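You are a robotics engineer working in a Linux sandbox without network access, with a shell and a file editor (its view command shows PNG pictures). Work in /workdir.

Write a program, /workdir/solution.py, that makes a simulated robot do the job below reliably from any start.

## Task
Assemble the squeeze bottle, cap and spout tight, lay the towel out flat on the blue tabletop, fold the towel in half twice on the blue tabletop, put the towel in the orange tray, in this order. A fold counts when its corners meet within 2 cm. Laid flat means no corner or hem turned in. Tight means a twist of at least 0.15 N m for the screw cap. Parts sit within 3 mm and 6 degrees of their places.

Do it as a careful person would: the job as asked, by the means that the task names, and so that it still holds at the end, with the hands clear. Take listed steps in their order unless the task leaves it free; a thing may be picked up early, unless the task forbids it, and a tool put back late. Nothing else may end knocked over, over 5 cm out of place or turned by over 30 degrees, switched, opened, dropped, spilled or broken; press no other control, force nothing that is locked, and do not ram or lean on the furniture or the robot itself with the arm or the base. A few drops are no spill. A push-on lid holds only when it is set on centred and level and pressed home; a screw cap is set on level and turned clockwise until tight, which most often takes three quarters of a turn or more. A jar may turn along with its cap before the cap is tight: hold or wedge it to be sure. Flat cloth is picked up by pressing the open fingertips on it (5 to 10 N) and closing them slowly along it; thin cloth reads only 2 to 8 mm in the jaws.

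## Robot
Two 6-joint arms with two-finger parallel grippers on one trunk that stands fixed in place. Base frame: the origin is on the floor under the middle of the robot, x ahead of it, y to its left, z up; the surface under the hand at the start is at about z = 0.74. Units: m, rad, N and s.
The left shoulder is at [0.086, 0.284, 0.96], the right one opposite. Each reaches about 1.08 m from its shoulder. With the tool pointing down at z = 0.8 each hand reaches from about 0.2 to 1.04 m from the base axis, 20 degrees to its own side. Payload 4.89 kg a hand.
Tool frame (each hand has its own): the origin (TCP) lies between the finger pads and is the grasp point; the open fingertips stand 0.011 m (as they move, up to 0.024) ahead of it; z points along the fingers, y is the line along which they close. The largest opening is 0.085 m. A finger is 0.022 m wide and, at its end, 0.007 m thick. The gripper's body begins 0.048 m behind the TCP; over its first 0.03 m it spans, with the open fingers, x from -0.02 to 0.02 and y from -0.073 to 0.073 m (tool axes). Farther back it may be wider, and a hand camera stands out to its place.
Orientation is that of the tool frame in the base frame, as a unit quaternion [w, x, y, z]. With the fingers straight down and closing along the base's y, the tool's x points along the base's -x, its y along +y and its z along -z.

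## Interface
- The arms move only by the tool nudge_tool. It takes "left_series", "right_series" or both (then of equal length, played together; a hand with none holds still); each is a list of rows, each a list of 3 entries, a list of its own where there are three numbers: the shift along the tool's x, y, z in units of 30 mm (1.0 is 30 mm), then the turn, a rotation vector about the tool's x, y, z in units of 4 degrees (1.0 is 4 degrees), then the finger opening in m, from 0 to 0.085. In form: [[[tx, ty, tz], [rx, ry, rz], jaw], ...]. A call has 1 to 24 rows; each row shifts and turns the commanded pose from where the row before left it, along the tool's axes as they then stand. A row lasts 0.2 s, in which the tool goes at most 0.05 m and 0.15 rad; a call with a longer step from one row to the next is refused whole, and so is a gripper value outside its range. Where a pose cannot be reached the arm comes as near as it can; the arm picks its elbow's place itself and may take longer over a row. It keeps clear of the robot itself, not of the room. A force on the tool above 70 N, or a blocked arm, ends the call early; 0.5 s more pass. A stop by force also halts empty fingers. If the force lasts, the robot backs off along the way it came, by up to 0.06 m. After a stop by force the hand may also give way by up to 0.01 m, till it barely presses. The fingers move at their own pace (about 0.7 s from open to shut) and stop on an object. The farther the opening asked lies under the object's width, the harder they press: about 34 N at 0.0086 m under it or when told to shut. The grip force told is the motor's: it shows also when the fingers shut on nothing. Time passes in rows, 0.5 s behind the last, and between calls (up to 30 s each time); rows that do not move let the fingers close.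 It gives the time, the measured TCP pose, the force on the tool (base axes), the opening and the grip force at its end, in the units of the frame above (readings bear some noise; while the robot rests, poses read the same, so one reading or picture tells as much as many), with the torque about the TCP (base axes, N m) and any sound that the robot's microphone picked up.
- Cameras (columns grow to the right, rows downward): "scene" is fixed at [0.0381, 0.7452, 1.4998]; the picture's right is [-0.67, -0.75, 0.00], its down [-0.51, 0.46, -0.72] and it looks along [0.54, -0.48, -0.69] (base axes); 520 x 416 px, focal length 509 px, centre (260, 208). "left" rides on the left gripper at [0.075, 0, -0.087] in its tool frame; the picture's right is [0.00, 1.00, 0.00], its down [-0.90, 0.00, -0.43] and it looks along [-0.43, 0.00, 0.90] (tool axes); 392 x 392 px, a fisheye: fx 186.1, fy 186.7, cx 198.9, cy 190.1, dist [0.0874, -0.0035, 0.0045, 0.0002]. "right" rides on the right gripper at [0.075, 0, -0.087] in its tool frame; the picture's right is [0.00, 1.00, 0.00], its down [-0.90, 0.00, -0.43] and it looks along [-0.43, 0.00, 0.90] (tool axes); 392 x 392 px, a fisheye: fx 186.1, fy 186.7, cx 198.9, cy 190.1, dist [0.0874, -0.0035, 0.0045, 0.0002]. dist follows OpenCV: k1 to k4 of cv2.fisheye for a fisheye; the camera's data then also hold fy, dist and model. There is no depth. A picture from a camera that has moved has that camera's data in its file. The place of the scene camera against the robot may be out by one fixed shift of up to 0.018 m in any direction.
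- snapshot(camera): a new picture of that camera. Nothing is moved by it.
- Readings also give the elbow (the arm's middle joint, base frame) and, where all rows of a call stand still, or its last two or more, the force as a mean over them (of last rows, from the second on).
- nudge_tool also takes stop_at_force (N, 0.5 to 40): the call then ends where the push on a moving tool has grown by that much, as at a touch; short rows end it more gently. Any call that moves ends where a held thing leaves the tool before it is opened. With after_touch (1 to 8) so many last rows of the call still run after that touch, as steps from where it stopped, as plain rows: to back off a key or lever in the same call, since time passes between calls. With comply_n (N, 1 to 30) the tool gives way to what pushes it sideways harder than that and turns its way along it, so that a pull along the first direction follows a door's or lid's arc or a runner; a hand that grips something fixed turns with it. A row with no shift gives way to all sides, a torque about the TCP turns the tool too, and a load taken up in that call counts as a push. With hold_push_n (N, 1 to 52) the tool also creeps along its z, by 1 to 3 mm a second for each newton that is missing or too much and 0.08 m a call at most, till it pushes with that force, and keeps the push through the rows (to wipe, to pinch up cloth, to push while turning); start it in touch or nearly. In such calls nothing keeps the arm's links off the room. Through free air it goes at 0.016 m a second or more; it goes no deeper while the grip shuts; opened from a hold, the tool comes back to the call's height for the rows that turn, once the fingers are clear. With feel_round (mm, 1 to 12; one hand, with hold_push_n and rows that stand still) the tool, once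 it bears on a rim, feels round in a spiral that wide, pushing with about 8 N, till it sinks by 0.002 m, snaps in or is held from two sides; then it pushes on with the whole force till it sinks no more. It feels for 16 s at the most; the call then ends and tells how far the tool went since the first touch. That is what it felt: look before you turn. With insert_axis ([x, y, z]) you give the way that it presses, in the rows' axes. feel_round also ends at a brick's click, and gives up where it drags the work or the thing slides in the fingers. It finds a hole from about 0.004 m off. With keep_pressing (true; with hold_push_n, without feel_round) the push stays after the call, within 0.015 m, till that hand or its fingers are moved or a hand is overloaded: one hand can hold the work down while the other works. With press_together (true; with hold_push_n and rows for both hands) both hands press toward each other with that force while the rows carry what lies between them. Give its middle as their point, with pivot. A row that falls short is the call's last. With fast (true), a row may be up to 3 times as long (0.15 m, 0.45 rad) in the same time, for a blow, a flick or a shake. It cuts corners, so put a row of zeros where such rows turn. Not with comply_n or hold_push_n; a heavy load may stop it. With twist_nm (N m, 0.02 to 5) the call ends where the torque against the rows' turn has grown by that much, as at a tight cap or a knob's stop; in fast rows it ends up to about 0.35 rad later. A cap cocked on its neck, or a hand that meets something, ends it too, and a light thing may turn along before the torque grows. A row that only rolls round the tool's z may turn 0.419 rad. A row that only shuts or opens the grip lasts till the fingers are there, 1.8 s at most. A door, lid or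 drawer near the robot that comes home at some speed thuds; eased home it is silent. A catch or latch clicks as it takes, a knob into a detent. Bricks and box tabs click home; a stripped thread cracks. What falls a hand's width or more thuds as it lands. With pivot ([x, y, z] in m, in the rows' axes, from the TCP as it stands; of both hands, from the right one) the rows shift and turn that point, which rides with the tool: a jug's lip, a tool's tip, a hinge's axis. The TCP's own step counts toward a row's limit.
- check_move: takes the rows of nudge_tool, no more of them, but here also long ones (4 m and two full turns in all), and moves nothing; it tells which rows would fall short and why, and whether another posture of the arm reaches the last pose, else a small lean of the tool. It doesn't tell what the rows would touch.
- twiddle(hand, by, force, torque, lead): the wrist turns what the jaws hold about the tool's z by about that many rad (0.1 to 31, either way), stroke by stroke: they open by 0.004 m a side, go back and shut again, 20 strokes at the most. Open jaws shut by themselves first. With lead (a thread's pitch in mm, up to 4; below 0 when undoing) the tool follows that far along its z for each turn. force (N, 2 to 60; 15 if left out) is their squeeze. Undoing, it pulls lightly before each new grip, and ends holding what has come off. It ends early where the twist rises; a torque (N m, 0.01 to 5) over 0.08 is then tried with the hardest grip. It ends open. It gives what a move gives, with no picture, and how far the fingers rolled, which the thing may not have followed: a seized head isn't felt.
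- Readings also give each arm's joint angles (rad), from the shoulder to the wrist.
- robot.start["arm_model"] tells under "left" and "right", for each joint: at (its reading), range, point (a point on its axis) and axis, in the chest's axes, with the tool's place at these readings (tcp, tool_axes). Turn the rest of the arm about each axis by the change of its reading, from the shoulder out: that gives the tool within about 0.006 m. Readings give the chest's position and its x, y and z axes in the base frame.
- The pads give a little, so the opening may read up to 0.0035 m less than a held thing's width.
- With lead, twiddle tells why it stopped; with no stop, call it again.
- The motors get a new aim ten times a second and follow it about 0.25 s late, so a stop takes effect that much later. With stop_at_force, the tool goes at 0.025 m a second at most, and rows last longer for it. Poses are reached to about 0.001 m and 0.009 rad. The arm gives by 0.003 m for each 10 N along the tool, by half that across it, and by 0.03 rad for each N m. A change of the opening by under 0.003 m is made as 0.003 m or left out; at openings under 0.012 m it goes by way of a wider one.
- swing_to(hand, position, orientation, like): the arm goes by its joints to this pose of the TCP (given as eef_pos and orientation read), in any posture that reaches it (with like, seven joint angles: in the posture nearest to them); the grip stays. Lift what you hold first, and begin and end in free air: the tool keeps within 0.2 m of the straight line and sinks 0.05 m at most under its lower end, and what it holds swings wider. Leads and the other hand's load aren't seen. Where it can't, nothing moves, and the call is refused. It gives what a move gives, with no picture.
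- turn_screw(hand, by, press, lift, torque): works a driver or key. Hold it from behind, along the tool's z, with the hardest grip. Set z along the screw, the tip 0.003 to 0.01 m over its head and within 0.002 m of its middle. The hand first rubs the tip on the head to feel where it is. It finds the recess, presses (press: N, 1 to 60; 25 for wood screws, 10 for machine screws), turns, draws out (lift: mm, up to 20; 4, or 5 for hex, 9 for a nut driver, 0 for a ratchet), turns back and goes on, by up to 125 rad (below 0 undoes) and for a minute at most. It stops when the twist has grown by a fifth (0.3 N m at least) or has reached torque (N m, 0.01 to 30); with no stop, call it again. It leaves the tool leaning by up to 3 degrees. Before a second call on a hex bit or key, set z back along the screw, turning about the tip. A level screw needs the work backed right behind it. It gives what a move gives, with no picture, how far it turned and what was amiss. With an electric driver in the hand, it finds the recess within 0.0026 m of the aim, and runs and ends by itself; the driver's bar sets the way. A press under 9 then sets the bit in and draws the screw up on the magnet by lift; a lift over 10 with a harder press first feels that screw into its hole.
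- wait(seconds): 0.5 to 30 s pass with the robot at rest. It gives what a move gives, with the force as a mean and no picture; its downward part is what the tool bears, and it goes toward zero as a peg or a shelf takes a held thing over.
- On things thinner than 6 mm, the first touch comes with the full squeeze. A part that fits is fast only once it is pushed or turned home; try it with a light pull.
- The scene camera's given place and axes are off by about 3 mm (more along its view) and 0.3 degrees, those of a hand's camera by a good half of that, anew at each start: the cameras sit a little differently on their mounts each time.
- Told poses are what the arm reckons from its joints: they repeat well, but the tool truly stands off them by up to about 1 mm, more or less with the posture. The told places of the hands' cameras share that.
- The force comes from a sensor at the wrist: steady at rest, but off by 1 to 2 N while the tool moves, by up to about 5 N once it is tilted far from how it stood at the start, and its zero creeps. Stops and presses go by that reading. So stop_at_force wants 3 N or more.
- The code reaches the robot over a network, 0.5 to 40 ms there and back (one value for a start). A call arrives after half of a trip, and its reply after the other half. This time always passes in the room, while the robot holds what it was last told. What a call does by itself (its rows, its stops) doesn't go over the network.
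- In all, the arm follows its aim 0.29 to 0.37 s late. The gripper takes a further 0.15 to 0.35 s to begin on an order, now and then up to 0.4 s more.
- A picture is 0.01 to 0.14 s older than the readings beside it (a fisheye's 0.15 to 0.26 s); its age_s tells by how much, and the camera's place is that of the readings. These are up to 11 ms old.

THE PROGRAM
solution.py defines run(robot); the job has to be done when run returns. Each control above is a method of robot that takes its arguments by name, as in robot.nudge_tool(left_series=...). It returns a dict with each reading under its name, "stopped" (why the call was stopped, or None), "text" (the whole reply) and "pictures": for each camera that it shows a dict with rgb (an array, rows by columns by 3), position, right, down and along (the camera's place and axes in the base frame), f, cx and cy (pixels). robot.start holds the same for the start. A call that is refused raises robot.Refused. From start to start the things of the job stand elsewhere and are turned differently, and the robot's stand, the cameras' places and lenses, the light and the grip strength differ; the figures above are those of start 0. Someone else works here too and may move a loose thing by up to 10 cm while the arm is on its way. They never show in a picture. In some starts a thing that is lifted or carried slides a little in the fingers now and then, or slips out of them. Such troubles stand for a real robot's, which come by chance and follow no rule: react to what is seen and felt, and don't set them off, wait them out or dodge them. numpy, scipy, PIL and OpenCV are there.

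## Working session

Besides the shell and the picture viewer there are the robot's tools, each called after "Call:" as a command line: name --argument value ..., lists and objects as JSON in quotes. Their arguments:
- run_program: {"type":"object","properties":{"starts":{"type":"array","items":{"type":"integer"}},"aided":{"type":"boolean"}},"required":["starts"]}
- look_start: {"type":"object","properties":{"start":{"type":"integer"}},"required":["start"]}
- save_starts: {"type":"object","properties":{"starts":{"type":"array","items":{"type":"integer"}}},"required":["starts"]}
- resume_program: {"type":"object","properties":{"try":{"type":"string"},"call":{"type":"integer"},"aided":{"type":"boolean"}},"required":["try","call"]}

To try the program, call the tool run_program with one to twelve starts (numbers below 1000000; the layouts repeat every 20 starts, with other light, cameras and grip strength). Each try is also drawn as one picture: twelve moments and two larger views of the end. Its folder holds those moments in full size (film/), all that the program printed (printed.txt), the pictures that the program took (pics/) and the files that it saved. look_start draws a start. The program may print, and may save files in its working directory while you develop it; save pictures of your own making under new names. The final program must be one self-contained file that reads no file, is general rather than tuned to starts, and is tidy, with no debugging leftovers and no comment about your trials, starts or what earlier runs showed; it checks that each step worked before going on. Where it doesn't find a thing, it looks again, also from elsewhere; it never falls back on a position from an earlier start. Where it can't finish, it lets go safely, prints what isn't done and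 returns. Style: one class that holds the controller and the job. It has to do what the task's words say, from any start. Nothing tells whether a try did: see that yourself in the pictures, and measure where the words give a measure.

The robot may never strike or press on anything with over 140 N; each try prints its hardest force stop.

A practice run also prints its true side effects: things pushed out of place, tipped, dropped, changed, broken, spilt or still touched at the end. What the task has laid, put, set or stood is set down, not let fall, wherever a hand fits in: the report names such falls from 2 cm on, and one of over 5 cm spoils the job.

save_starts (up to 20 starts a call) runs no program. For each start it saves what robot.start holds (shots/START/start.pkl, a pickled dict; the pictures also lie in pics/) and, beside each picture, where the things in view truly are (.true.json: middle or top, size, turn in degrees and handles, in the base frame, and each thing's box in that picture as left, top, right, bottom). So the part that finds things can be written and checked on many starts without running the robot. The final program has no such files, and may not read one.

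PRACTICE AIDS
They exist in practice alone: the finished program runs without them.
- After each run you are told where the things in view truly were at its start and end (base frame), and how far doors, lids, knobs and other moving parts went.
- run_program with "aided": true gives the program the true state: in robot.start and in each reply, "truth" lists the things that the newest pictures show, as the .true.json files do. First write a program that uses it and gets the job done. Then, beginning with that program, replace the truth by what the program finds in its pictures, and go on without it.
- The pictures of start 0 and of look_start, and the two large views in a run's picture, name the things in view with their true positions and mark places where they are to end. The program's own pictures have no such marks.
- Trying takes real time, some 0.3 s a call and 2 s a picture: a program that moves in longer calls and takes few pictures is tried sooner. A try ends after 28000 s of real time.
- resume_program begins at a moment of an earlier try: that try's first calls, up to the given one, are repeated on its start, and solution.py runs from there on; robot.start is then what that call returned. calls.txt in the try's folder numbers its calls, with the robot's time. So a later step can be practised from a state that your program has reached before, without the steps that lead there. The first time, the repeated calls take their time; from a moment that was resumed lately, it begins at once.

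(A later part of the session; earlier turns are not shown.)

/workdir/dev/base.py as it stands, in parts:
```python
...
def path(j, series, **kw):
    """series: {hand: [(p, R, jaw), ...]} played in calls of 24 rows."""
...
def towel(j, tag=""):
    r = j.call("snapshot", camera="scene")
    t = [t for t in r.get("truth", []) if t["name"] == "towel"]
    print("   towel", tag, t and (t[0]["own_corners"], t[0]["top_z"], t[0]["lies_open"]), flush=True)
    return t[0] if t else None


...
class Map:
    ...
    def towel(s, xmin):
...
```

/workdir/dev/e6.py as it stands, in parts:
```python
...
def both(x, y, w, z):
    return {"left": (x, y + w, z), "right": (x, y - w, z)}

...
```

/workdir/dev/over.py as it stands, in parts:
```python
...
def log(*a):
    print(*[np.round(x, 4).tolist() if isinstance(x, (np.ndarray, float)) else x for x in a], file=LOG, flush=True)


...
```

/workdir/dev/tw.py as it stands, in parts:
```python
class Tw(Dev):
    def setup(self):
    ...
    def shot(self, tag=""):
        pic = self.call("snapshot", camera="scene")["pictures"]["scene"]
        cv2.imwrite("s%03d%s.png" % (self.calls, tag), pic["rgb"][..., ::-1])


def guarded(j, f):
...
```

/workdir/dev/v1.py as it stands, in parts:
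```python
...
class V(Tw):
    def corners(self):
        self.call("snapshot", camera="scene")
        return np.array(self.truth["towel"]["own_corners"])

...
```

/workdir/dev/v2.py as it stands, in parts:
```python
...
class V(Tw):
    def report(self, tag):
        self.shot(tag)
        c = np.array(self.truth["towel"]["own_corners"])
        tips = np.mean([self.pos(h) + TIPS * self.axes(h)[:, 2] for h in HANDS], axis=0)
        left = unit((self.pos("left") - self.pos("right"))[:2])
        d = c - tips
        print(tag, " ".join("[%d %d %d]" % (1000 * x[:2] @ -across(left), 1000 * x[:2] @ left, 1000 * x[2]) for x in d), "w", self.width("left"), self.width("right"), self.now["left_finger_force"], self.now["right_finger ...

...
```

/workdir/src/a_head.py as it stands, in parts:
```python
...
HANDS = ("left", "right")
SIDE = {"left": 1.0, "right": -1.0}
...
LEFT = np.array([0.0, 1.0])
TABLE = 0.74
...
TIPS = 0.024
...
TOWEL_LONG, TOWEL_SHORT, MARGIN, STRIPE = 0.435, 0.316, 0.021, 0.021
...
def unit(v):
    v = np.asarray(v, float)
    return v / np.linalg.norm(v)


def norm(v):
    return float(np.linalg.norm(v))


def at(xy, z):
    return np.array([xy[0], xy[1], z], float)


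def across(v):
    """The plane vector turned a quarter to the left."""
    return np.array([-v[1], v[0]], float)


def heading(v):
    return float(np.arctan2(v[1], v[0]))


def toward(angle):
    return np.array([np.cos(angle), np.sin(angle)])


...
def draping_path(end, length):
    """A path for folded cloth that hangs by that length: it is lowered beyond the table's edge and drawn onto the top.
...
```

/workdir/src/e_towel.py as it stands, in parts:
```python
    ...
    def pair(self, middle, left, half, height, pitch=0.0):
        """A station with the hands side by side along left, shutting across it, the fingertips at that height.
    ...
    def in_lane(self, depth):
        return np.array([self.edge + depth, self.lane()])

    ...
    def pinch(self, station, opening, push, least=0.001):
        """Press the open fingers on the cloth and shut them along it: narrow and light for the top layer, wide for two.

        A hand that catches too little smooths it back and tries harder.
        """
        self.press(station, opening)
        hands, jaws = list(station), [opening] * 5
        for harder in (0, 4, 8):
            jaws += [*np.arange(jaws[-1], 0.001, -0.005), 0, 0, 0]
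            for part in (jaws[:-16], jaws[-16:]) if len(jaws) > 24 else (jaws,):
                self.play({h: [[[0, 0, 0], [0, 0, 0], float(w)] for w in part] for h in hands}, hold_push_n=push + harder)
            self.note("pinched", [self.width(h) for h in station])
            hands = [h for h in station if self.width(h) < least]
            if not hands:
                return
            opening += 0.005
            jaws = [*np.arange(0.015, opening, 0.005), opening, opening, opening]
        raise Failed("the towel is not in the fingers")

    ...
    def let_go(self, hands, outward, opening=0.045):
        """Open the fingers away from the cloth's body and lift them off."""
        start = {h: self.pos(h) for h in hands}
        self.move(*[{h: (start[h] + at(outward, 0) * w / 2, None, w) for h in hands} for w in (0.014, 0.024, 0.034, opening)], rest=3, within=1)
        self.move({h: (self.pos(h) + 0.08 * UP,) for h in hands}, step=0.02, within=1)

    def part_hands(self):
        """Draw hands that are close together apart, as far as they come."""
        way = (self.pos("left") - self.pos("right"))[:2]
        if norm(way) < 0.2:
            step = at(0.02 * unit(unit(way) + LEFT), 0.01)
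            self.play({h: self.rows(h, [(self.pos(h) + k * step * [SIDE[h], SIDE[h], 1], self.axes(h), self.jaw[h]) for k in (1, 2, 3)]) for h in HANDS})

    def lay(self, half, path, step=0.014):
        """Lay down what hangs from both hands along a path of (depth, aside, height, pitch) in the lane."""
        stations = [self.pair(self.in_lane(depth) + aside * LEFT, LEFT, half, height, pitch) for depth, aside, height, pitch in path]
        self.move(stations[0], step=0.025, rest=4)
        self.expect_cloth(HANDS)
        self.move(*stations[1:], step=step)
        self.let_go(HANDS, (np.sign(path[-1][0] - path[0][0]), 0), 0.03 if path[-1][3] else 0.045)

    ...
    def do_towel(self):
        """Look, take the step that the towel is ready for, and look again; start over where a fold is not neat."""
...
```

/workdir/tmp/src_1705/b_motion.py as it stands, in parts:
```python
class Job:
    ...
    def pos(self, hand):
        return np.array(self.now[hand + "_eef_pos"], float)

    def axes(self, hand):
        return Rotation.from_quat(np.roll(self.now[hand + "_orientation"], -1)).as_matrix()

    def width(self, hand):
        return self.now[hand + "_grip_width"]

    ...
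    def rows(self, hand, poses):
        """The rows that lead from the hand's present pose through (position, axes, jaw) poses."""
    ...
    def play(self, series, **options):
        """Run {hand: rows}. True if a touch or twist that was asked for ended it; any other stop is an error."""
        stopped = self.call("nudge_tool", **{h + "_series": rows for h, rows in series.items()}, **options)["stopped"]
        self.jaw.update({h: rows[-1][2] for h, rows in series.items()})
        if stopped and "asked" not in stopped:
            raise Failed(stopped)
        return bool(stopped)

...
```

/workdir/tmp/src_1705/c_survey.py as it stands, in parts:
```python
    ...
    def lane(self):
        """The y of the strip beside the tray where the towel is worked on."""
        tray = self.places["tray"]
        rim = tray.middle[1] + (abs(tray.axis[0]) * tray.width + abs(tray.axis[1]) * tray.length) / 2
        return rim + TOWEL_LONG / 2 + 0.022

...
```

View /workdir/tmp/m.png

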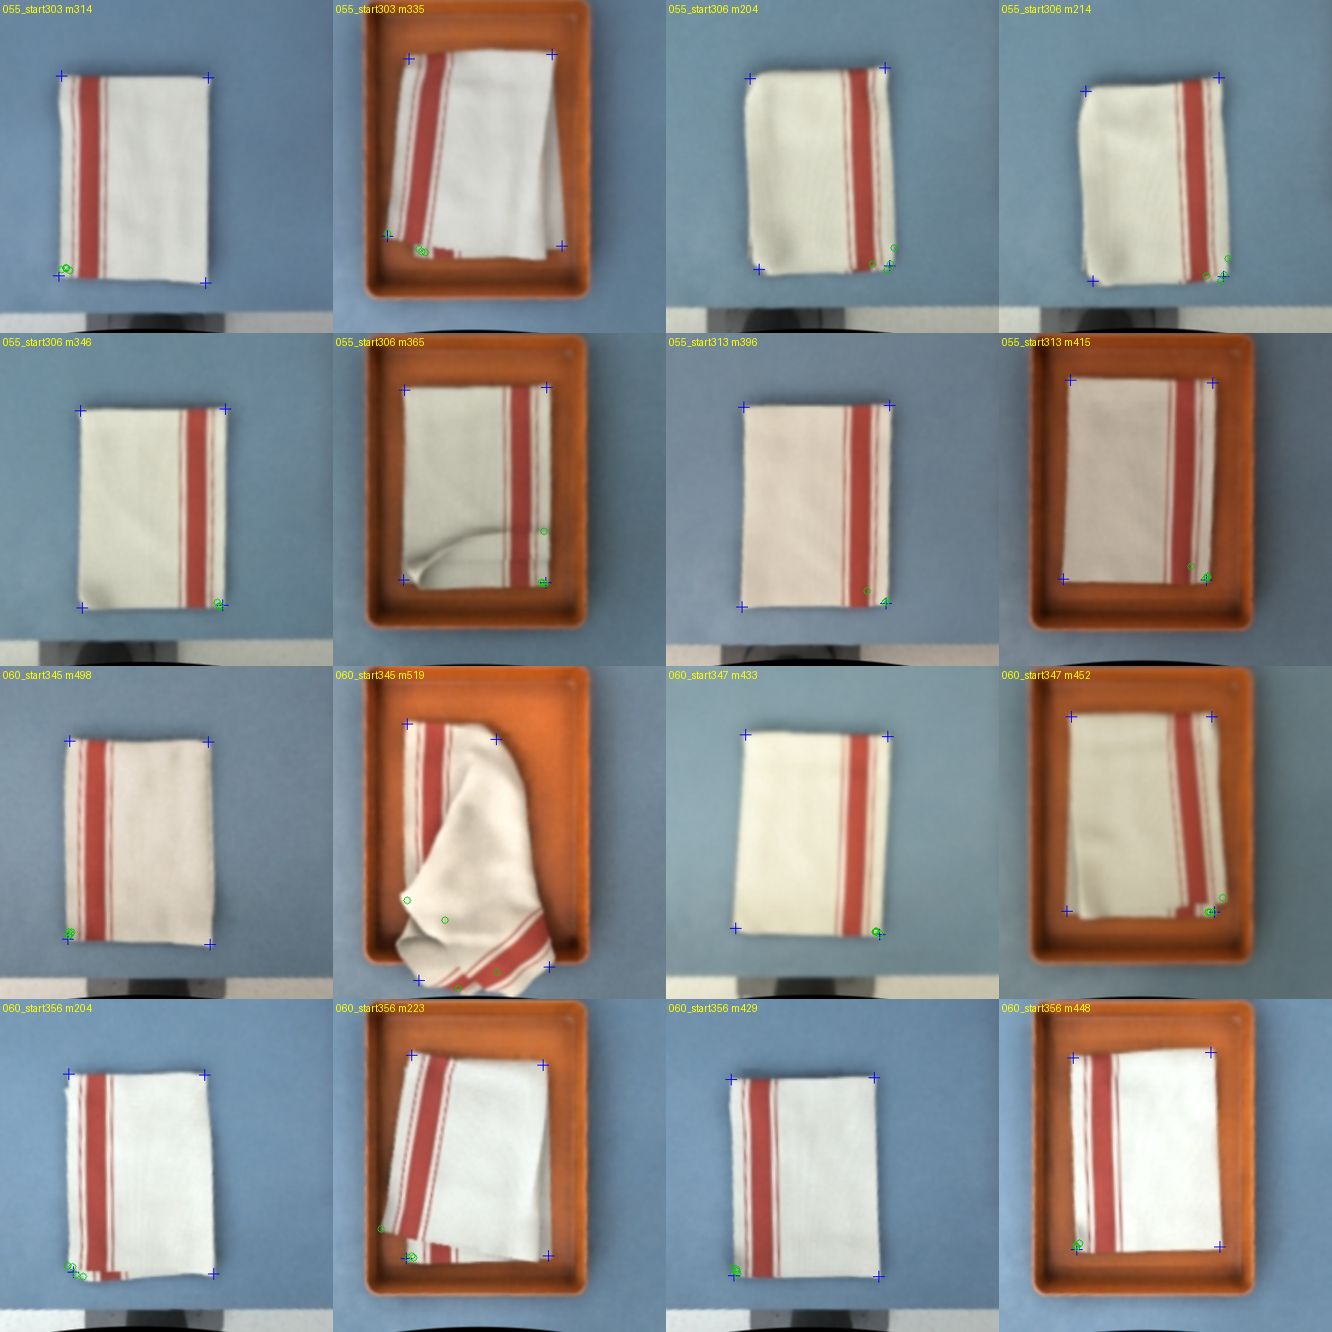

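```bash
cd /workdir && python3 - <<'E'
s = open("src/e_towel.py").read()
s = s.replace("for harder in (0, 4, 8):", "for harder in (0, 3):")
old = s[s.index("    def part_hands"):s.index("    def lay(")]
new = '''    def part_hands(self):
        """Draw hands that are close together or low apart, as far as they come, and slowly, since cloth may cling to both."""
        way = (self.pos("left") - self.pos("right"))[:2]
        if norm(way) < 0.2 or max(self.pos(h)[2] for h in HANDS) < TABLE + 0.04:
            step = at(0.005 * unit(unit(way) + LEFT), 0.003)
            for _ in range(6):
                series = {h: self.rows(h, [(self.pos(h) + k * step * [SIDE[h], SIDE[h], 1], self.axes(h), self.jaw[h]) for k in range(1, 13)]) for h in HANDS}
                if not self.play(series, stop_at_force=30):
                    return

'''
s = s.replace(old, new)
open("src/e_towel.py", "w").write(s)
E
cat > dev/u3.py <<'E'


import os
START = int(os.path.basename(os.getcwd()).split("start")[1])


class Stop(Exception):
    pass


class U(Tw):
    cap = 340
    watch = False

    def find_towel(self, expected):
        t = super().find_towel(expected)
        if self.now["time"] - self.robot.start["time"] > self.cap: raise Stop("cap")
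        return t

    def iron(self, towel):
        self.cap = max(self.cap, self.now["time"] + 40)
        super().iron(towel)

    def report(self, tag, hands=HANDS):
        self.shot(tag)
        c = np.array(self.truth["towel"]["own_corners"])
        tips = np.mean([self.pos(h) + TIPS * self.axes(h)[:, 2] for h in hands], axis=0)
        left = unit((self.pos("left") - self.pos("right"))[:2]) if len(hands) == 2 else LEFT
        log("  R", tag, " ".join("[%d %d %d]" % (1000 * x[:2] @ -across(left), 1000 * x[:2] @ left, 1000 * x[2]) for x in c - tips), *[self.width(h) for h in hands])

    def fold_lengthwise(self, towel):
        self.cap = self.now["time"] + 75
        super().fold_lengthwise(towel)

    def fold_across(self, towel):
        self.cap = self.now["time"] + 85
        push = (9, 5)[START // 20 % 2]
        half, length, sense = 0.059, TOWEL_LONG / 2 - 0.022, 1 if self.lane() < 0.01 else -1
        log("  V push", push, "sense", sense)
        middle = np.mean(list(towel.corners.values()), axis=0) + 0.004 * towel.far
        lines = [toward(np.pi / 2 + a) for a in np.linspace(heading(towel.far) - sense * np.pi / 2, 0.0, 7)]
        self.move(self.pair(middle, LEFT, 0.2, 0.15), self.pair(middle, lines[0], 0.1, 0.12))
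        self.pinch(self.pair(middle, lines[0], half, 0.0), 0.048, push, least=0.003)
        self.report("pinch")
        self.move(*[self.pair(p, line, half, length + 0.04) for p, line in zip(np.linspace(middle, self.in_lane(0.04), 7), lines)], step=0.015, turn=0.08)
        self.report("up")
        stations = [self.pair(self.in_lane(depth), LEFT, half, height, pitch) for depth, aside, height, pitch in draping_path(0.235, length)]
        self.move(stations[0], step=0.025, rest=4)
        self.move(*stations[1:3], step=0.014)
        self.report("edge")
        self.move(*stations[3:], step=0.014)
        self.report("end")
        self.let_go(HANDS, (1, 0), 0.03)
        self.report("free")
        self.move(self.pair(self.in_lane(0.2), LEFT, 0.12, 0.15))

    def move(self, *stations, **k):
        r = super().move(*stations, **k)
        if self.watch and k.get("step") in (0.018, 0.012, 0.01): self.report("carry", ["right"])
        return r

    def put_in_tray(self, towel):
        self.cap = 0
        self.watch = True
        super().put_in_tray(towel)
        self.watch = False


def run(robot):
    j = U(robot); j.setup()
    def f():
        j.do_towel()
        log("END", j.now["time"])
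    guarded(j, f)
E
sh dev/mk.sh u3
```

```text
18:06:15
```

Call:
run_program --starts '[402,422,408,428,411,431,412,432,413,433,442,462]' --aided true

```text
start 402: the program ran to its end; ended at 301 s after 115 calls; force stops 0; side effects: none; picture: runs/065_start402/film.png
truly, at the start (base frame, m): squeeze bottle middle [0.644, 0.335, 0.804], turned -56.0 degrees; dip tube middle [0.761, 0.293, 0.806], turned -125.0 degrees; screw cap middle [0.47, 0.34, 0.752], turned -121.0 degrees; spout middle [0.727, 0.251, 0.806], turned -125.0 degrees; towel middle [0.616, 0.037, 0.759], its own corners [[0.534, 0.012, 0.741], [0.553, -0.058, 0.752], [0.684, 0.139, 0.741], [0.577, 0.173, 0.741]], 29% lying open; blue tabletop top [0.72, 0.0, 0.74], turned 90.0 degrees; tray top [0.61, -0.365, 0.744], turned -90.0 degrees; dip tube holder middle [0.747, 0.273, 0.765], turned -125.0 degrees; orange tray middle [0.61, -0.365, 0.757], turned -90.0 degrees
truly, at the end (base frame, m): squeeze bottle middle [0.644, 0.335, 0.804], turned -56.0 degrees; dip tube middle [0.761, 0.293, 0.806], turned -125.0 degrees; screw cap middle [0.47, 0.34, 0.752], turned -121.0 degrees; spout middle [0.727, 0.251, 0.806], turned -125.0 degrees; towel middle [0.544, -0.073, 0.748], its own corners [[0.525, -0.069, 0.741], [0.629, -0.104, 0.742], [0.677, 0.092, 0.741], [0.368, 0.075, 0.741]], 58% lying open; blue tabletop top [0.72, 0.0, 0.74], turned 90.0 degrees; tray top [0.61, -0.365, 0.744], turned -90.0 degrees; dip tube holder middle [0.747, 0.273, 0.765], turned -125.0 degrees; squeeze bottle leaflet middle [0.941, 0.162, 0.873], turned -89.0 degrees; orange tray middle [0.61, -0.365, 0.757], turned -90.0 degrees

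start 422: the program ran to its end; ended at 332 s after 114 calls; force stops 0; side effects: none; picture: runs/065_start422/film.png
truly, at the start (base frame, m): squeeze bottle middle [0.644, 0.335, 0.804], turned -56.0 degrees; dip tube middle [0.761, 0.293, 0.806], turned -125.0 degrees; screw cap middle [0.47, 0.34, 0.752], turned -121.0 degrees; spout middle [0.727, 0.251, 0.806], turned -125.0 degrees; towel middle [0.616, 0.037, 0.759], its own corners [[0.534, 0.012, 0.741], [0.553, -0.058, 0.752], [0.684, 0.139, 0.741], [0.577, 0.173, 0.741]], 29% lying open; blue tabletop top [0.72, 0.0, 0.74], turned 90.0 degrees; tray top [0.61, -0.365, 0.744], turned -90.0 degrees; dip tube holder middle [0.747, 0.273, 0.765], turned -125.0 degrees; lens tissues carton middle [0.84, 0.59, 0.757], turned -93.0 degrees; orange tray middle [0.61, -0.365, 0.757], turned -90.0 degrees; wash powder carton middle [0.98, 0.6, 0.82], turned -96.0 degrees
truly, at the end (base frame, m): squeeze bottle middle [0.644, 0.335, 0.804], turned -56.0 degrees; dip tube middle [0.761, 0.293, 0.806], turned -125.0 degrees; screw cap middle [0.47, 0.34, 0.752], turned -121.0 degrees; spout middle [0.727, 0.251, 0.806], turned -125.0 degrees; towel middle [0.605, -0.027, 0.747], its own corners [[0.656, -0.214, 0.76], [0.668, -0.233, 0.756], [0.428, 0.096, 0.741], [0.66, 0.202, 0.753]], 53% lying open; blue tabletop top [0.72, 0.0, 0.74], turned 90.0 degrees; tray top [0.61, -0.365, 0.744], turned -90.0 degrees; dip tube holder middle [0.747, 0.273, 0.765], turned -125.0 degrees; squeeze bottle leaflet middle [0.941, 0.162, 0.873], turned -89.0 degrees; orange tray middle [0.61, -0.365, 0.757], turned -90.0 degrees

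start 408: the program ran to its end; ended at 413 s after 159 calls; force stops 0; side effects: none; picture: runs/065_start408/film.png
truly, at the start (base frame, m): squeeze bottle middle [0.769, 0.507, 0.804], turned -169.0 degrees; dip tube middle [0.853, 0.354, 0.806], turned -82.0 degrees; screw cap middle [0.878, 0.471, 0.752], turned 98.0 degrees; spout middle [0.856, 0.299, 0.806], turned -82.0 degrees; towel middle [0.715, 0.13, 0.758], its own corners [[0.654, 0.076, 0.741], [0.708, 0.01, 0.742], [0.744, 0.239, 0.741], [0.645, 0.209, 0.741]], 27% lying open; blue tabletop top [0.77, 0.05, 0.74], turned 90.0 degrees; tray top [0.66, -0.315, 0.744], turned -90.0 degrees; orange tray middle [0.66, -0.315, 0.757], turned -90.0 degrees; dip tube holder middle [0.856, 0.33, 0.765], turned -82.0 degrees
truly, at the end (base frame, m): squeeze bottle middle [0.769, 0.507, 0.804], turned -169.0 degrees; dip tube middle [0.853, 0.354, 0.806], turned -82.0 degrees; screw cap middle [0.878, 0.471, 0.752], turned 98.0 degrees; spout middle [0.856, 0.299, 0.806], turned -82.0 degrees; towel middle [0.653, -0.312, 0.75], its own corners [[0.56, -0.234, 0.745], [0.541, -0.257, 0.748], [0.545, -0.251, 0.748], [0.546, -0.247, 0.747]], 26% lying open; blue tabletop top [0.77, 0.05, 0.74], turned 90.0 degrees; tray top [0.66, -0.315, 0.744], turned -90.0 degrees; orange tray middle [0.66, -0.315, 0.757], turned -90.0 degrees; stoppers carton middle [0.92, -0.4, 0.767], turned -84.0 degrees; washed medium beaker middle [1.028, -0.3, 0.787], turned -77.0 degrees; ph strips carton middle [0.89, -0.55, 0.755], turned -87.0 degrees; washed large beaker middle [1.04, -0.41, 0.796], turned -66.0 degrees; washed medium beaker middle [1.04, -0.21, 0.787], turned -88.0 degrees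; washed small beaker middle [1.028, -0.12, 0.776], turned -99.0 degrees; bottle labels carton middle [1.03, -0.56, 0.785], turned -90.0 degrees

start 428: the program ran to its end; ended at 382 s after 107 calls; force stops 0; side effects: none; picture: runs/065_start428/film.png
truly, at the start (base frame, m): squeeze bottle middle [0.769, 0.507, 0.804], turned -169.0 degrees; dip tube middle [0.853, 0.354, 0.806], turned -82.0 degrees; screw cap middle [0.878, 0.471, 0.752], turned 98.0 degrees; spout middle [0.856, 0.299, 0.806], turned -82.0 degrees; towel middle [0.715, 0.13, 0.758], its own corners [[0.654, 0.076, 0.741], [0.708, 0.01, 0.742], [0.744, 0.239, 0.741], [0.645, 0.209, 0.741]], 27% lying open; blue tabletop top [0.77, 0.05, 0.74], turned 90.0 degrees; tray top [0.66, -0.315, 0.744], turned -90.0 degrees; orange tray middle [0.66, -0.315, 0.757], turned -90.0 degrees
truly, at the end (base frame, m): squeeze bottle middle [0.769, 0.507, 0.804], turned -169.0 degrees; dip tube middle [0.853, 0.354, 0.806], turned -82.0 degrees; screw cap middle [0.878, 0.471, 0.752], turned 98.0 degrees; spout middle [0.856, 0.299, 0.806], turned -82.0 degrees; towel middle [0.605, 0.032, 0.742], its own corners [[0.759, -0.174, 0.748], [0.453, -0.182, 0.751], [0.451, 0.249, 0.741], [0.751, 0.226, 0.741]], 92% lying open; blue tabletop top [0.77, 0.05, 0.74], turned 90.0 degrees; tray top [0.66, -0.319, 0.744], turned -90.0 degrees; squeeze bottle leaflet middle [1.008, 0.218, 0.873], turned -91.0 degrees; dip tube holder middle [0.856, 0.33, 0.765], turned -82.0 degrees; orange tray middle [0.66, -0.319, 0.757], turned -90.0 degrees

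start 411: the program ran to its end; ended at 312 s after 119 calls; force stops 0; side effects: none; picture: runs/065_start411/film.png
truly, at the start (base frame, m): squeeze bottle middle [0.563, 0.45, 0.804], turned 16.0 degrees; dip tube middle [0.825, 0.409, 0.806], turned -76.0 degrees; screw cap middle [0.699, 0.416, 0.752], turned -53.0 degrees; spout middle [0.835, 0.355, 0.806], turned -76.0 degrees; towel middle [0.66, 0.14, 0.759], its own corners [[0.598, 0.081, 0.741], [0.662, 0.02, 0.753], [0.663, 0.249, 0.741], [0.582, 0.251, 0.741]], 23% lying open; blue tabletop top [0.77, 0.1, 0.74], turned 90.0 degrees; tray top [0.66, -0.265, 0.744], turned -90.0 degrees; orange tray middle [0.66, -0.265, 0.757], turned -90.0 degrees
truly, at the end (base frame, m): squeeze bottle middle [0.563, 0.45, 0.804], turned 16.0 degrees; dip tube middle [0.825, 0.409, 0.806], turned -76.0 degrees; screw cap middle [0.699, 0.416, 0.752], turned -53.0 degrees; spout middle [0.835, 0.355, 0.806], turned -76.0 degrees; towel middle [0.649, -0.26, 0.748], its own corners [[0.548, -0.182, 0.75], [0.548, -0.185, 0.749], [0.547, -0.181, 0.747], [0.548, -0.186, 0.745]], 26% lying open; blue tabletop top [0.77, 0.1, 0.74], turned 90.0 degrees; tray top [0.66, -0.265, 0.744], turned -90.0 degrees; orange tray middle [0.66, -0.265, 0.757], turned -90.0 degrees; stoppers carton middle [0.92, -0.35, 0.767], turned -84.0 degrees; washed medium beaker middle [1.028, -0.25, 0.787], turned -77.0 degrees; ph strips carton middle [0.89, -0.5, 0.755], turned -87.0 degrees; washed large beaker middle [1.04, -0.36, 0.796], turned -66.0 degrees; washed medium beaker middle [1.04, -0.16, 0.787], turned -88.0 degrees; washed small beaker middle [1.028, -0.07, 0.776], turned -99.0 degrees

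start 431: the program ran to its end; ended at 352 s after 112 calls; force stops 0; side effects: none; picture: runs/065_start431/film.png
truly, at the start (base frame, m): squeeze bottle middle [0.563, 0.45, 0.804], turned 16.0 degrees; dip tube middle [0.825, 0.409, 0.806], turned -76.0 degrees; screw cap middle [0.699, 0.416, 0.752], turned -53.0 degrees; spout middle [0.835, 0.355, 0.806], turned -76.0 degrees; towel middle [0.66, 0.14, 0.759], its own corners [[0.598, 0.081, 0.741], [0.662, 0.02, 0.753], [0.663, 0.249, 0.741], [0.582, 0.251, 0.741]], 23% lying open; blue tabletop top [0.77, 0.1, 0.74], turned 90.0 degrees; tray top [0.66, -0.265, 0.744], turned -90.0 degrees
truly, at the end (base frame, m): squeeze bottle middle [0.563, 0.45, 0.804], turned 16.0 degrees; dip tube middle [0.825, 0.409, 0.806], turned -76.0 degrees; screw cap middle [0.699, 0.416, 0.752], turned -53.0 degrees; spout middle [0.835, 0.355, 0.806], turned -76.0 degrees; towel middle [0.512, 0.084, 0.734], its own corners [[0.662, -0.132, 0.741], [0.407, -0.128, 0.678], [0.404, 0.297, 0.68], [0.656, 0.295, 0.753]], 84% lying open; blue tabletop top [0.77, 0.1, 0.74], turned 90.0 degrees; tray top [0.66, -0.265, 0.744], turned -90.0 degrees; dip tube holder middle [0.831, 0.385, 0.765], turned -76.0 degrees; orange tray middle [0.66, -0.265, 0.757], turned -90.0 degrees

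start 412: the program ran to its end; ended at 320 s after 117 calls; force stops 0; side effects: none; picture: runs/065_start412/film.png
truly, at the start (base frame, m): squeeze bottle middle [0.69, 0.318, 0.804], turned -126.0 degrees; dip tube middle [0.871, 0.258, 0.806], turned -72.0 degrees; screw cap middle [0.824, 0.367, 0.752], turned -108.0 degrees; spout middle [0.884, 0.205, 0.806], turned -72.0 degrees; towel middle [0.685, 0.089, 0.757], its own corners [[0.644, 0.021, 0.741], [0.694, -0.031, 0.743], [0.704, 0.226, 0.741], [0.571, 0.205, 0.741]], 30% lying open; blue tabletop top [0.82, 0.0, 0.74], turned 90.0 degrees; tray top [0.71, -0.365, 0.744], turned -90.0 degrees; dip tube holder middle [0.879, 0.235, 0.765], turned -72.0 degrees
truly, at the end (base frame, m): squeeze bottle middle [0.69, 0.318, 0.804], turned -126.0 degrees; dip tube middle [0.871, 0.258, 0.806], turned -72.0 degrees; screw cap middle [0.824, 0.367, 0.752], turned -108.0 degrees; spout middle [0.884, 0.205, 0.806], turned -72.0 degrees; towel middle [0.702, 0.035, 0.75], its own corners [[0.598, 0.176, 0.741], [0.635, 0.112, 0.741], [0.642, 0.058, 0.741], [0.805, -0.112, 0.741]], 38% lying open; blue tabletop top [0.82, 0.0, 0.74], turned 90.0 degrees; tray top [0.71, -0.365, 0.744], turned -90.0 degrees; dip tube holder middle [0.879, 0.235, 0.765], turned -72.0 degrees; squeeze bottle leaflet middle [1.06, 0.18, 0.873], turned -90.0 degrees; orange tray middle [0.71, -0.365, 0.757], turned -90.0 degrees

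start 432: the program ran to its end; ended at 345 s after 130 calls; force stops 0; side effects: none; picture: runs/065_start432/film.png
truly, at the start (base frame, m): squeeze bottle middle [0.69, 0.318, 0.804], turned -126.0 degrees; dip tube middle [0.871, 0.258, 0.806], turned -72.0 degrees; screw cap middle [0.824, 0.367, 0.752], turned -108.0 degrees; spout middle [0.884, 0.205, 0.806], turned -72.0 degrees; towel middle [0.685, 0.089, 0.757], its own corners [[0.644, 0.021, 0.741], [0.694, -0.031, 0.743], [0.704, 0.226, 0.741], [0.571, 0.205, 0.741]], 30% lying open; blue tabletop top [0.82, 0.0, 0.74], turned 90.0 degrees; tray top [0.71, -0.365, 0.744], turned -90.0 degrees; dip tube holder middle [0.879, 0.235, 0.765], turned -72.0 degrees
truly, at the end (base frame, m): squeeze bottle middle [0.69, 0.318, 0.804], turned -126.0 degrees; dip tube middle [0.871, 0.258, 0.806], turned -72.0 degrees; screw cap middle [0.824, 0.367, 0.752], turned -108.0 degrees; spout middle [0.884, 0.205, 0.806], turned -72.0 degrees; towel middle [0.706, -0.37, 0.747], its own corners [[0.603, -0.447, 0.745], [0.603, -0.446, 0.747], [0.602, -0.448, 0.748], [0.604, -0.444, 0.751]], 27% lying open; blue tabletop top [0.82, 0.0, 0.74], turned 90.0 degrees; tray top [0.71, -0.365, 0.744], turned -90.0 degrees; orange tray middle [0.71, -0.365, 0.757], turned -90.0 degrees; stoppers carton middle [0.97, -0.45, 0.767], turned -84.0 degrees; washed medium beaker middle [1.078, -0.35, 0.787], turned -77.0 degrees; ph strips carton middle [0.94, -0.6, 0.755], turned -87.0 degrees; washed large beaker middle [1.09, -0.46, 0.796], turned -66.0 degrees; washed medium beaker middle [1.09, -0.26, 0.787], turned -88.0 degrees; washed small beaker middle [1.078, -0.17, 0.776], turned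 -99.0 degrees; bottle labels carton middle [1.08, -0.61, 0.785], turned -90.0 degrees

start 413: the program ran to its end; ended at 341 s after 131 calls; force stops 0; side effects: none; picture: runs/065_start413/film.png
truly, at the start (base frame, m): squeeze bottle middle [0.606, 0.296, 0.804], turned 128.0 degrees; dip tube middle [0.806, 0.298, 0.806], turned -103.0 degrees; screw cap middle [0.717, 0.259, 0.752], turned 17.0 degrees; spout middle [0.79, 0.246, 0.806], turned -103.0 degrees; towel middle [0.679, 0.034, 0.758], its own corners [[0.578, 0.003, 0.741], [0.64, -0.066, 0.741], [0.734, 0.152, 0.741], [0.671, 0.176, 0.741]], 26% lying open; blue tabletop top [0.77, -0.05, 0.74], turned 90.0 degrees; tray top [0.66, -0.415, 0.744], turned -90.0 degrees; dip tube holder middle [0.8, 0.275, 0.765], turned -103.0 degrees; orange tray middle [0.66, -0.415, 0.757], turned -90.0 degrees
truly, at the end (base frame, m): squeeze bottle middle [0.606, 0.296, 0.804], turned 128.0 degrees; dip tube middle [0.806, 0.298, 0.806], turned -103.0 degrees; screw cap middle [0.717, 0.259, 0.752], turned 17.0 degrees; spout middle [0.79, 0.246, 0.806], turned -103.0 degrees; towel middle [0.645, -0.418, 0.747], its own corners [[0.546, -0.496, 0.745], [0.539, -0.491, 0.745], [0.54, -0.49, 0.748], [0.539, -0.491, 0.749]], 27% lying open; blue tabletop top [0.77, -0.05, 0.74], turned 90.0 degrees; tray top [0.66, -0.415, 0.744], turned -90.0 degrees; orange tray middle [0.66, -0.415, 0.757], turned -90.0 degrees; stoppers carton middle [0.92, -0.5, 0.767], turned -84.0 degrees; washed medium beaker middle [1.028, -0.4, 0.787], turned -77.0 degrees; ph strips carton middle [0.89, -0.65, 0.755], turned -87.0 degrees; washed large beaker middle [1.04, -0.51, 0.796],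 turned -66.0 degrees; washed medium beaker middle [1.04, -0.31, 0.787], turned -88.0 degrees; washed small beaker middle [1.028, -0.22, 0.776], turned -99.0 degrees

start 433: the program ran to its end; ended at 420 s after 143 calls; force stops 0; side effects: none; picture: runs/065_start433/film.png
truly, at the start (base frame, m): squeeze bottle middle [0.606, 0.296, 0.804], turned 128.0 degrees; dip tube middle [0.806, 0.298, 0.806], turned -103.0 degrees; screw cap middle [0.717, 0.259, 0.752], turned 17.0 degrees; spout middle [0.79, 0.246, 0.806], turned -103.0 degrees; towel middle [0.679, 0.034, 0.758], its own corners [[0.578, 0.003, 0.741], [0.64, -0.066, 0.741], [0.734, 0.152, 0.741], [0.671, 0.176, 0.741]], 26% lying open; blue tabletop top [0.77, -0.05, 0.74], turned 90.0 degrees; tray top [0.66, -0.415, 0.744], turned -90.0 degrees; dip tube holder middle [0.8, 0.275, 0.765], turned -103.0 degrees
truly, at the end (base frame, m): squeeze bottle middle [0.606, 0.296, 0.804], turned 128.0 degrees; dip tube middle [0.806, 0.298, 0.806], turned -103.0 degrees; screw cap middle [0.717, 0.259, 0.752], turned 17.0 degrees; spout middle [0.79, 0.246, 0.806], turned -103.0 degrees; towel middle [0.585, -0.008, 0.745], its own corners [[0.564, -0.065, 0.741], [0.405, 0.164, 0.747], [0.46, -0.188, 0.741], [0.766, -0.161, 0.741]], 62% lying open; blue tabletop top [0.77, -0.05, 0.74], turned 90.0 degrees; tray top [0.66, -0.415, 0.744], turned -90.0 degrees; dip tube holder middle [0.8, 0.275, 0.765], turned -103.0 degrees; squeeze bottle leaflet middle [0.985, 0.183, 0.873], turned -96.0 degrees; orange tray middle [0.66, -0.415, 0.757], turned -90.0 degrees

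start 442: the program ran to its end; ended at 336 s after 122 calls; force stops 0; side effects: none; picture: runs/065_start442/film.png
truly, at the start (base frame, m): squeeze bottle middle [0.644, 0.335, 0.804], turned -56.0 degrees; dip tube middle [0.761, 0.293, 0.806], turned -125.0 degrees; screw cap middle [0.47, 0.34, 0.752], turned -121.0 degrees; spout middle [0.727, 0.251, 0.806], turned -125.0 degrees; towel middle [0.616, 0.037, 0.759], its own corners [[0.534, 0.012, 0.741], [0.553, -0.058, 0.752], [0.684, 0.139, 0.741], [0.577, 0.173, 0.741]], 29% lying open; blue tabletop top [0.72, 0.0, 0.74], turned 90.0 degrees; tray top [0.61, -0.365, 0.744], turned -90.0 degrees; dip tube holder middle [0.747, 0.273, 0.765], turned -125.0 degrees
truly, at the end (base frame, m): squeeze bottle middle [0.644, 0.335, 0.804], turned -56.0 degrees; dip tube middle [0.761, 0.293, 0.806], turned -125.0 degrees; screw cap middle [0.47, 0.34, 0.752], turned -121.0 degrees; spout middle [0.727, 0.251, 0.806], turned -125.0 degrees; towel middle [0.548, -0.072, 0.75], its own corners [[0.529, -0.075, 0.741], [0.662, -0.149, 0.741], [0.671, 0.114, 0.741], [0.37, 0.075, 0.741]], 63% lying open; blue tabletop top [0.72, 0.0, 0.74], turned 90.0 degrees; tray top [0.61, -0.365, 0.744], turned -90.0 degrees; dip tube holder middle [0.747, 0.273, 0.765], turned -125.0 degrees; squeeze bottle leaflet middle [0.941, 0.162, 0.873], turned -89.0 degrees; orange tray middle [0.61, -0.365, 0.757], turned -90.0 degrees

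start 462: the program ran to its end; ended at 391 s after 135 calls; force stops 0; side effects: none; picture: runs/065_start462/film.png
truly, at the start (base frame, m): squeeze bottle middle [0.644, 0.335, 0.804], turned -56.0 degrees; dip tube middle [0.761, 0.293, 0.806], turned -125.0 degrees; screw cap middle [0.47, 0.34, 0.752], turned -121.0 degrees; spout middle [0.727, 0.251, 0.806], turned -125.0 degrees; towel middle [0.616, 0.037, 0.759], its own corners [[0.534, 0.012, 0.741], [0.553, -0.058, 0.752], [0.684, 0.139, 0.741], [0.577, 0.173, 0.741]], 29% lying open; blue tabletop top [0.72, 0.0, 0.74], turned 90.0 degrees; tray top [0.61, -0.365, 0.744], turned -90.0 degrees; dip tube holder middle [0.747, 0.273, 0.765], turned -125.0 degrees; lens tissues carton middle [0.84, 0.59, 0.757], turned -93.0 degrees; wash powder carton middle [0.98, 0.6, 0.82], turned -96.0 degrees
truly, at the end (base frame, m): squeeze bottle middle [0.644, 0.335, 0.804], turned -56.0 degrees; dip tube middle [0.761, 0.293, 0.806], turned -125.0 degrees; screw cap middle [0.47, 0.34, 0.752], turned -121.0 degrees; spout middle [0.727, 0.251, 0.806], turned -125.0 degrees; towel middle [0.461, -0.01, 0.734], its own corners [[0.613, -0.227, 0.741], [0.355, -0.219, 0.679], [0.351, 0.203, 0.679], [0.61, 0.202, 0.745]], 83% lying open; blue tabletop top [0.72, 0.0, 0.74], turned 90.0 degrees; tray top [0.61, -0.365, 0.744], turned -90.0 degrees; dip tube holder middle [0.747, 0.273, 0.765], turned -125.0 degrees; squeeze bottle leaflet middle [0.941, 0.162, 0.873], turned -89.0 degrees; orange tray middle [0.61, -0.365, 0.757], turned -90.0 degrees
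```

```bash
cd /workdir && for d in runs/065_start*; do echo "== $d"; sed -n '/folds 1 /,$p' $d/log.txt | grep -E " V | R |^see|mishap|pinched|scoop|EXC" | sed 's/\[\[.*//' | cut -c1-130 | head -14; done
```

```text
== runs/065_start402
  V push 9 sense 1
   83 pinched [0.0032, 0.0036]
  R pinch [183 -89 2] [188 -84 3] [-202 -79 -2] [-197 -77 0] 0.0032 0.0036
  R up [-5 -96 -188] [5 -79 -200] [-12 -78 -210] [-13 -82 -197] 0.0032 0.0028
  R edge [-2 -97 -191] [8 -79 -201] [-10 -73 -212] [-10 -80 -198] 0.0032 0.0028
  R end [-188 -96 -15] [-199 -83 -15] [-207 -74 -11] [-198 -79 -9] 0.0032 0.0028
  R free [-201 -98 -94] [-213 -85 -94] [-221 -76 -90] [-212 -81 -88] 0.0304 0.0304
see 99 t 255 0.27 0.765 [17, 29, 13, 21, 7, 10] 
   104 pinched [0.0028, 0.002]
see 114 t 301 0.58 0.779 [] [0.741, 0.742, 0.741, 0.741]
EXC <run_path>.Stop: cap ['guarded:1715', 'f:1800', 'do_towel:1527', 'find_towel:1745']
== runs/065_start408
  V push 9 sense -1
   115 pinched [0.0023, 0.0032]
   117 pinched [0.0048, 0.0032]
  R pinch [-196 72 0] [-201 68 -2] [201 75 -2] [195 79 -1] 0.0048 0.0032
  R up [-12 77 -198] [-4 74 -204] [1 77 -204] [2 80 -198] 0.0044 0.0032
  R edge [-4 75 -197] [2 72 -205] [8 77 -204] [8 79 -200] 0.0044 0.0032
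  R end [-195 86 -10] [-197 84 -13] [-194 85 -14] [-193 91 -14] 0.0044 0.0032
  R free [-205 84 -90] [-207 82 -93] [-205 84 -94] [-203 90 -94] 0.0296 0.0296
see 133 t 361 0.25 0.771 [4, 4, 3, 7, 9, 6] 
   140 scooped 0.0048
  R carry [-176 69 -11] [-180 67 -14] [-178 68 -15] [-176 74 -16] 0.004
  R carry [-29 68 -178] [-40 65 -183] [-36 66 -183] [-32 70 -183] 0.004
  R carry [-41 33 -187] [-15 35 -208] [-7 42 -207] [-7 44 -202] 0.004
  R carry [-180 73 -13] [-199 51 -10] [-195 56 -10] [-194 60 -11] 0.004
== runs/065_start411
  V push 9 sense -1
   78 pinched [0.0045, 0.0032]
  R pinch [-183 96 -1] [-193 84 2] [201 80 -1] [198 79 0] 0.0045 0.0032
  R up [-12 71 -199] [-11 75 -203] [2 81 -207] [3 78 -201] 0.004 0.0032
  R edge [-3 79 -196] [-5 74 -204] [7 80 -207] [8 76 -203] 0.004 0.0032
  R end [-199 79 -10] [-201 76 -11] [-200 80 -13] [-198 76 -15] 0.004 0.0032
  R free [-214 78 -90] [-215 75 -91] [-214 79 -93] [-212 75 -95] 0.0295 0.0305
see 93 t 259 0.26 0.754 [3, 3, 5, 6, 5, 5] 
   100 scooped 0.004
  R carry [-182 60 -12] [-184 58 -12] [-183 62 -15] [-181 58 -17] 0.0035
  R carry [-44 72 -182] [-45 68 -183] [-43 71 -183] [-41 67 -184] 0.0035
  R carry [4 66 -193] [-6 58 -201] [8 66 -203] [6 58 -202] 0.0035
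  R carry [-192 72 -8] [-192 69 -9] [-192 74 -11] [-191 69 -13] 0.0035
see 118 t 312 0.26 0.761 [3, 3, 5, 6, 4, 5] 
== runs/065_start412
  V push 9 sense 1
   85 pinched [0.0036, 0.0053]
  R pinch [181 -98 -1] [195 -85 -2] [-201 -77 -2] [-195 -75 0] 0.0036 0.0053
  R up [-14 -107 -154] [4 -74 -206] [-3 -77 -209] [-5 -74 -201] 0.0031 0.0048
  R edge [-10 -108 -163] [1 -75 -207] [-5 -75 -209] [-7 -75 -198] 0.0031 0.0048
  R end [-133 -136 -15] [-200 -80 -15] [-200 -84 -13] [-194 -84 -10] 0.0031 0.0048
  R free [-128 -140 -95] [-199 -86 -95] [-199 -90 -93] [-193 -89 -90] 0.0295 0.03
see 101 t 271 0.28 0.766 [89, 87, 4, 83, 8, 7] 
   105 pinched [0.0072, 0.0024]
see 116 t 320 0.38 0.776 [74, 54] [0.741, 0.741, 0.741, 0.741]
EXC <run_path>.Stop: cap ['guarded:1715', 'f:1800', 'do_towel:1527', 'find_towel:1745']
== runs/065_start413
  V push 9 sense 1
   91 pinched [0.0063, 0.0049]
  R pinch [202 -81 0] [202 -82 -1] [-197 -76 -2] [-198 -77 0] 0.0063 0.0049
  R up [5 -83 -198] [2 -83 -204] [-5 -82 -204] [-9 -81 -202] 0.0035 0.0049
  R edge [4 -81 -201] [2 -82 -205] [-5 -80 -203] [-9 -81 -199] 0.0035 0.0046
  R end [-194 -85 -15] [-198 -82 -14] [-198 -84 -13] [-199 -85 -11] 0.0035 0.0046
  R free [-204 -84 -95] [-207 -81 -94] [-208 -83 -93] [-209 -84 -91] 0.0304 0.0301
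see 106 t 289 0.26 0.756 [4, 5, 2, 6, 5, 2] 
   112 scooped 0.0063
  R carry [-181 -70 -18] [-185 -66 -17] [-185 -68 -16] [-186 -69 -14] 0.0053
  R carry [-47 -72 -185] [-53 -69 -185] [-54 -71 -184] [-54 -72 -182] 0.0053
  R carry [4 -65 -201] [1 -59 -209] [-8 -57 -209] [-9 -53 -205] 0.0053
  R carry [-192 -74 -13] [-199 -69 -13] [-198 -68 -10] [-199 -68 -9] 0.0053
see 130 t 341 0.27 0.759 [9, 9, 3, 9, 4, 2] 
== runs/065_start422
  V push 5 sense 1
   92 pinched [0.0037, 0.0022]
   94 pinched [0.0037, 0.0022]
   94 mishap the towel is not in the fingers
see 100 t 287 0.47 0.761 [28, 10] [0.741, 0.741, 0.741, 0.743]
   103 pinched [0.003, 0.0037]
see 113 t 331 0.53 0.775 [23] [0.76, 0.756, 0.741, 0.753]
EXC <run_path>.Stop: cap ['guarded:1715', 'f:1800', 'do_towel:1527', 'find_towel:1745']
== runs/065_start428
== runs/065_start431
== runs/065_start432
  V push 5 sense 1
   87 pinched [0.0036, 0.0024]
   89 pinched [0.0036, 0.0036]
  R pinch [173 -102 -2] [199 -80 -1] [-199 -85 -2] [-194 -85 0] 0.0036 0.0036
  R up [3 -77 -199] [-4 -81 -204] [-11 -79 -208] [-12 -82 -196] 0.0036 0.0036
  R edge [4 -78 -202] [3 -81 -205] [0 -74 -209] [0 -79 -192] 0.0036 0.0036
  R end [-193 -88 -15] [-195 -87 -14] [-203 -81 -12] [-197 -83 -8] 0.0036 0.0036
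  R free [-205 -86 -95] [-207 -85 -94] [-214 -80 -92] [-208 -82 -88] 0.03 0.03
see 104 t 290 0.26 0.763 [2, 11, 9, 9, 7, 7] 
   111 scooped 0.0069
  R carry [-175 -71 -20] [-177 -70 -19] [-184 -64 -17] [-178 -66 -13] 0.0036
  R carry [-41 -74 -183] [-44 -73 -183] [-52 -69 -183] [-44 -69 -179] 0.0036
  R carry [4 -59 -202] [2 -59 -204] [-9 -57 -205] [-10 -54 -196] 0.0036
  R carry [-185 -73 -14] [-185 -71 -12] [-186 -73 -11] [-184 -70 -8] 0.0036
== runs/065_start433
  V push 5 sense 1
   112 pinched [0.0044, 0.0054]
  R pinch [182 -94 0] [197 -83 -2] [-201 -73 -2] [-201 -72 -1] 0.0044 0.0054
  R up [-7 -111 -155] [10 -77 -207] [-1 -75 -208] [-6 -76 -204] 0.0044 0.0048
  R edge [0 -113 -164] [9 -78 -207] [-1 -74 -207] [-6 -79 -200] 0.0044 0.0048
  R end [-131 -136 -14] [-200 -83 -14] [-199 -82 -12] [-197 -84 -12] 0.0041 0.0048
  R free [-124 -142 -94] [-198 -91 -94] [-197 -90 -92] [-195 -92 -92] 0.0296 0.0296
see 127 t 376 0.29 0.766 [90, 90, 2, 87, 4, 3] 
   131 pinched [0.0024, 0.0024]
see 142 t 420 0.62 0.77 [] [0.741, 0.747, 0.741, 0.741]
EXC <run_path>.Stop: cap ['guarded:1715', 'f:1800', 'do_towel:1527', 'find_towel:1745']
== runs/065_start442
  V push 9 sense 1
   92 pinched [0.0053, 0.0048]
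  R pinch [194 -79 -1] [192 -80 -2] [-199 -84 -2] [-195 -84 0] 0.0053 0.0048
  R up [3 -75 -197] [4 -69 -205] [0 -83 -204] [-3 -77 -193] 0.0024 0.0044
  R edge [2 -76 -198] [3 -69 -205] [0 -79 -203] [-6 -83 -187] 0.0024 0.0041
  R end [-192 -71 -15] [-201 -63 -15] [-199 -81 -15] [-192 -84 -11] 0.0024 0.0041
  R free [-207 -71 -94] [-216 -63 -94] [-214 -81 -94] [-207 -83 -90] 0.0304 0.0304
see 107 t 295 0.27 0.763 [12, 12, 18, 13, 22, 8] 
   111 pinched [0.0024, 0.0024]
see 121 t 336 0.63 0.796 [] [0.741, 0.741, 0.741, 0.741]
EXC <run_path>.Stop: cap ['guarded:1715', 'f:1800', 'do_towel:1527', 'find_towel:1745']
== runs/065_start462
  V push 5 sense 1
   100 pinched [0.0036, 0.0024]
   102 pinched [0.0036, 0.0029]
   102 mishap the towel is not in the fingers
see 108 t 314 0.48 0.759 [5, 5] [0.743, 0.742, 0.741, 0.743]
   111 pinched [0.0024, 0.0024]
see 121 t 352 0.92 0.751 [] [0.751, 0.743, 0.741, 0.749]
   124 pinched [0.0024, 0.0024]
see 134 t 391 0.83 0.746 [] [0.741, 0.679, 0.679, 0.745]
EXC <run_path>.Stop: cap ['guarded:1715', 'f:1800', 'do_towel:1527', 'find_towel:1745']
```

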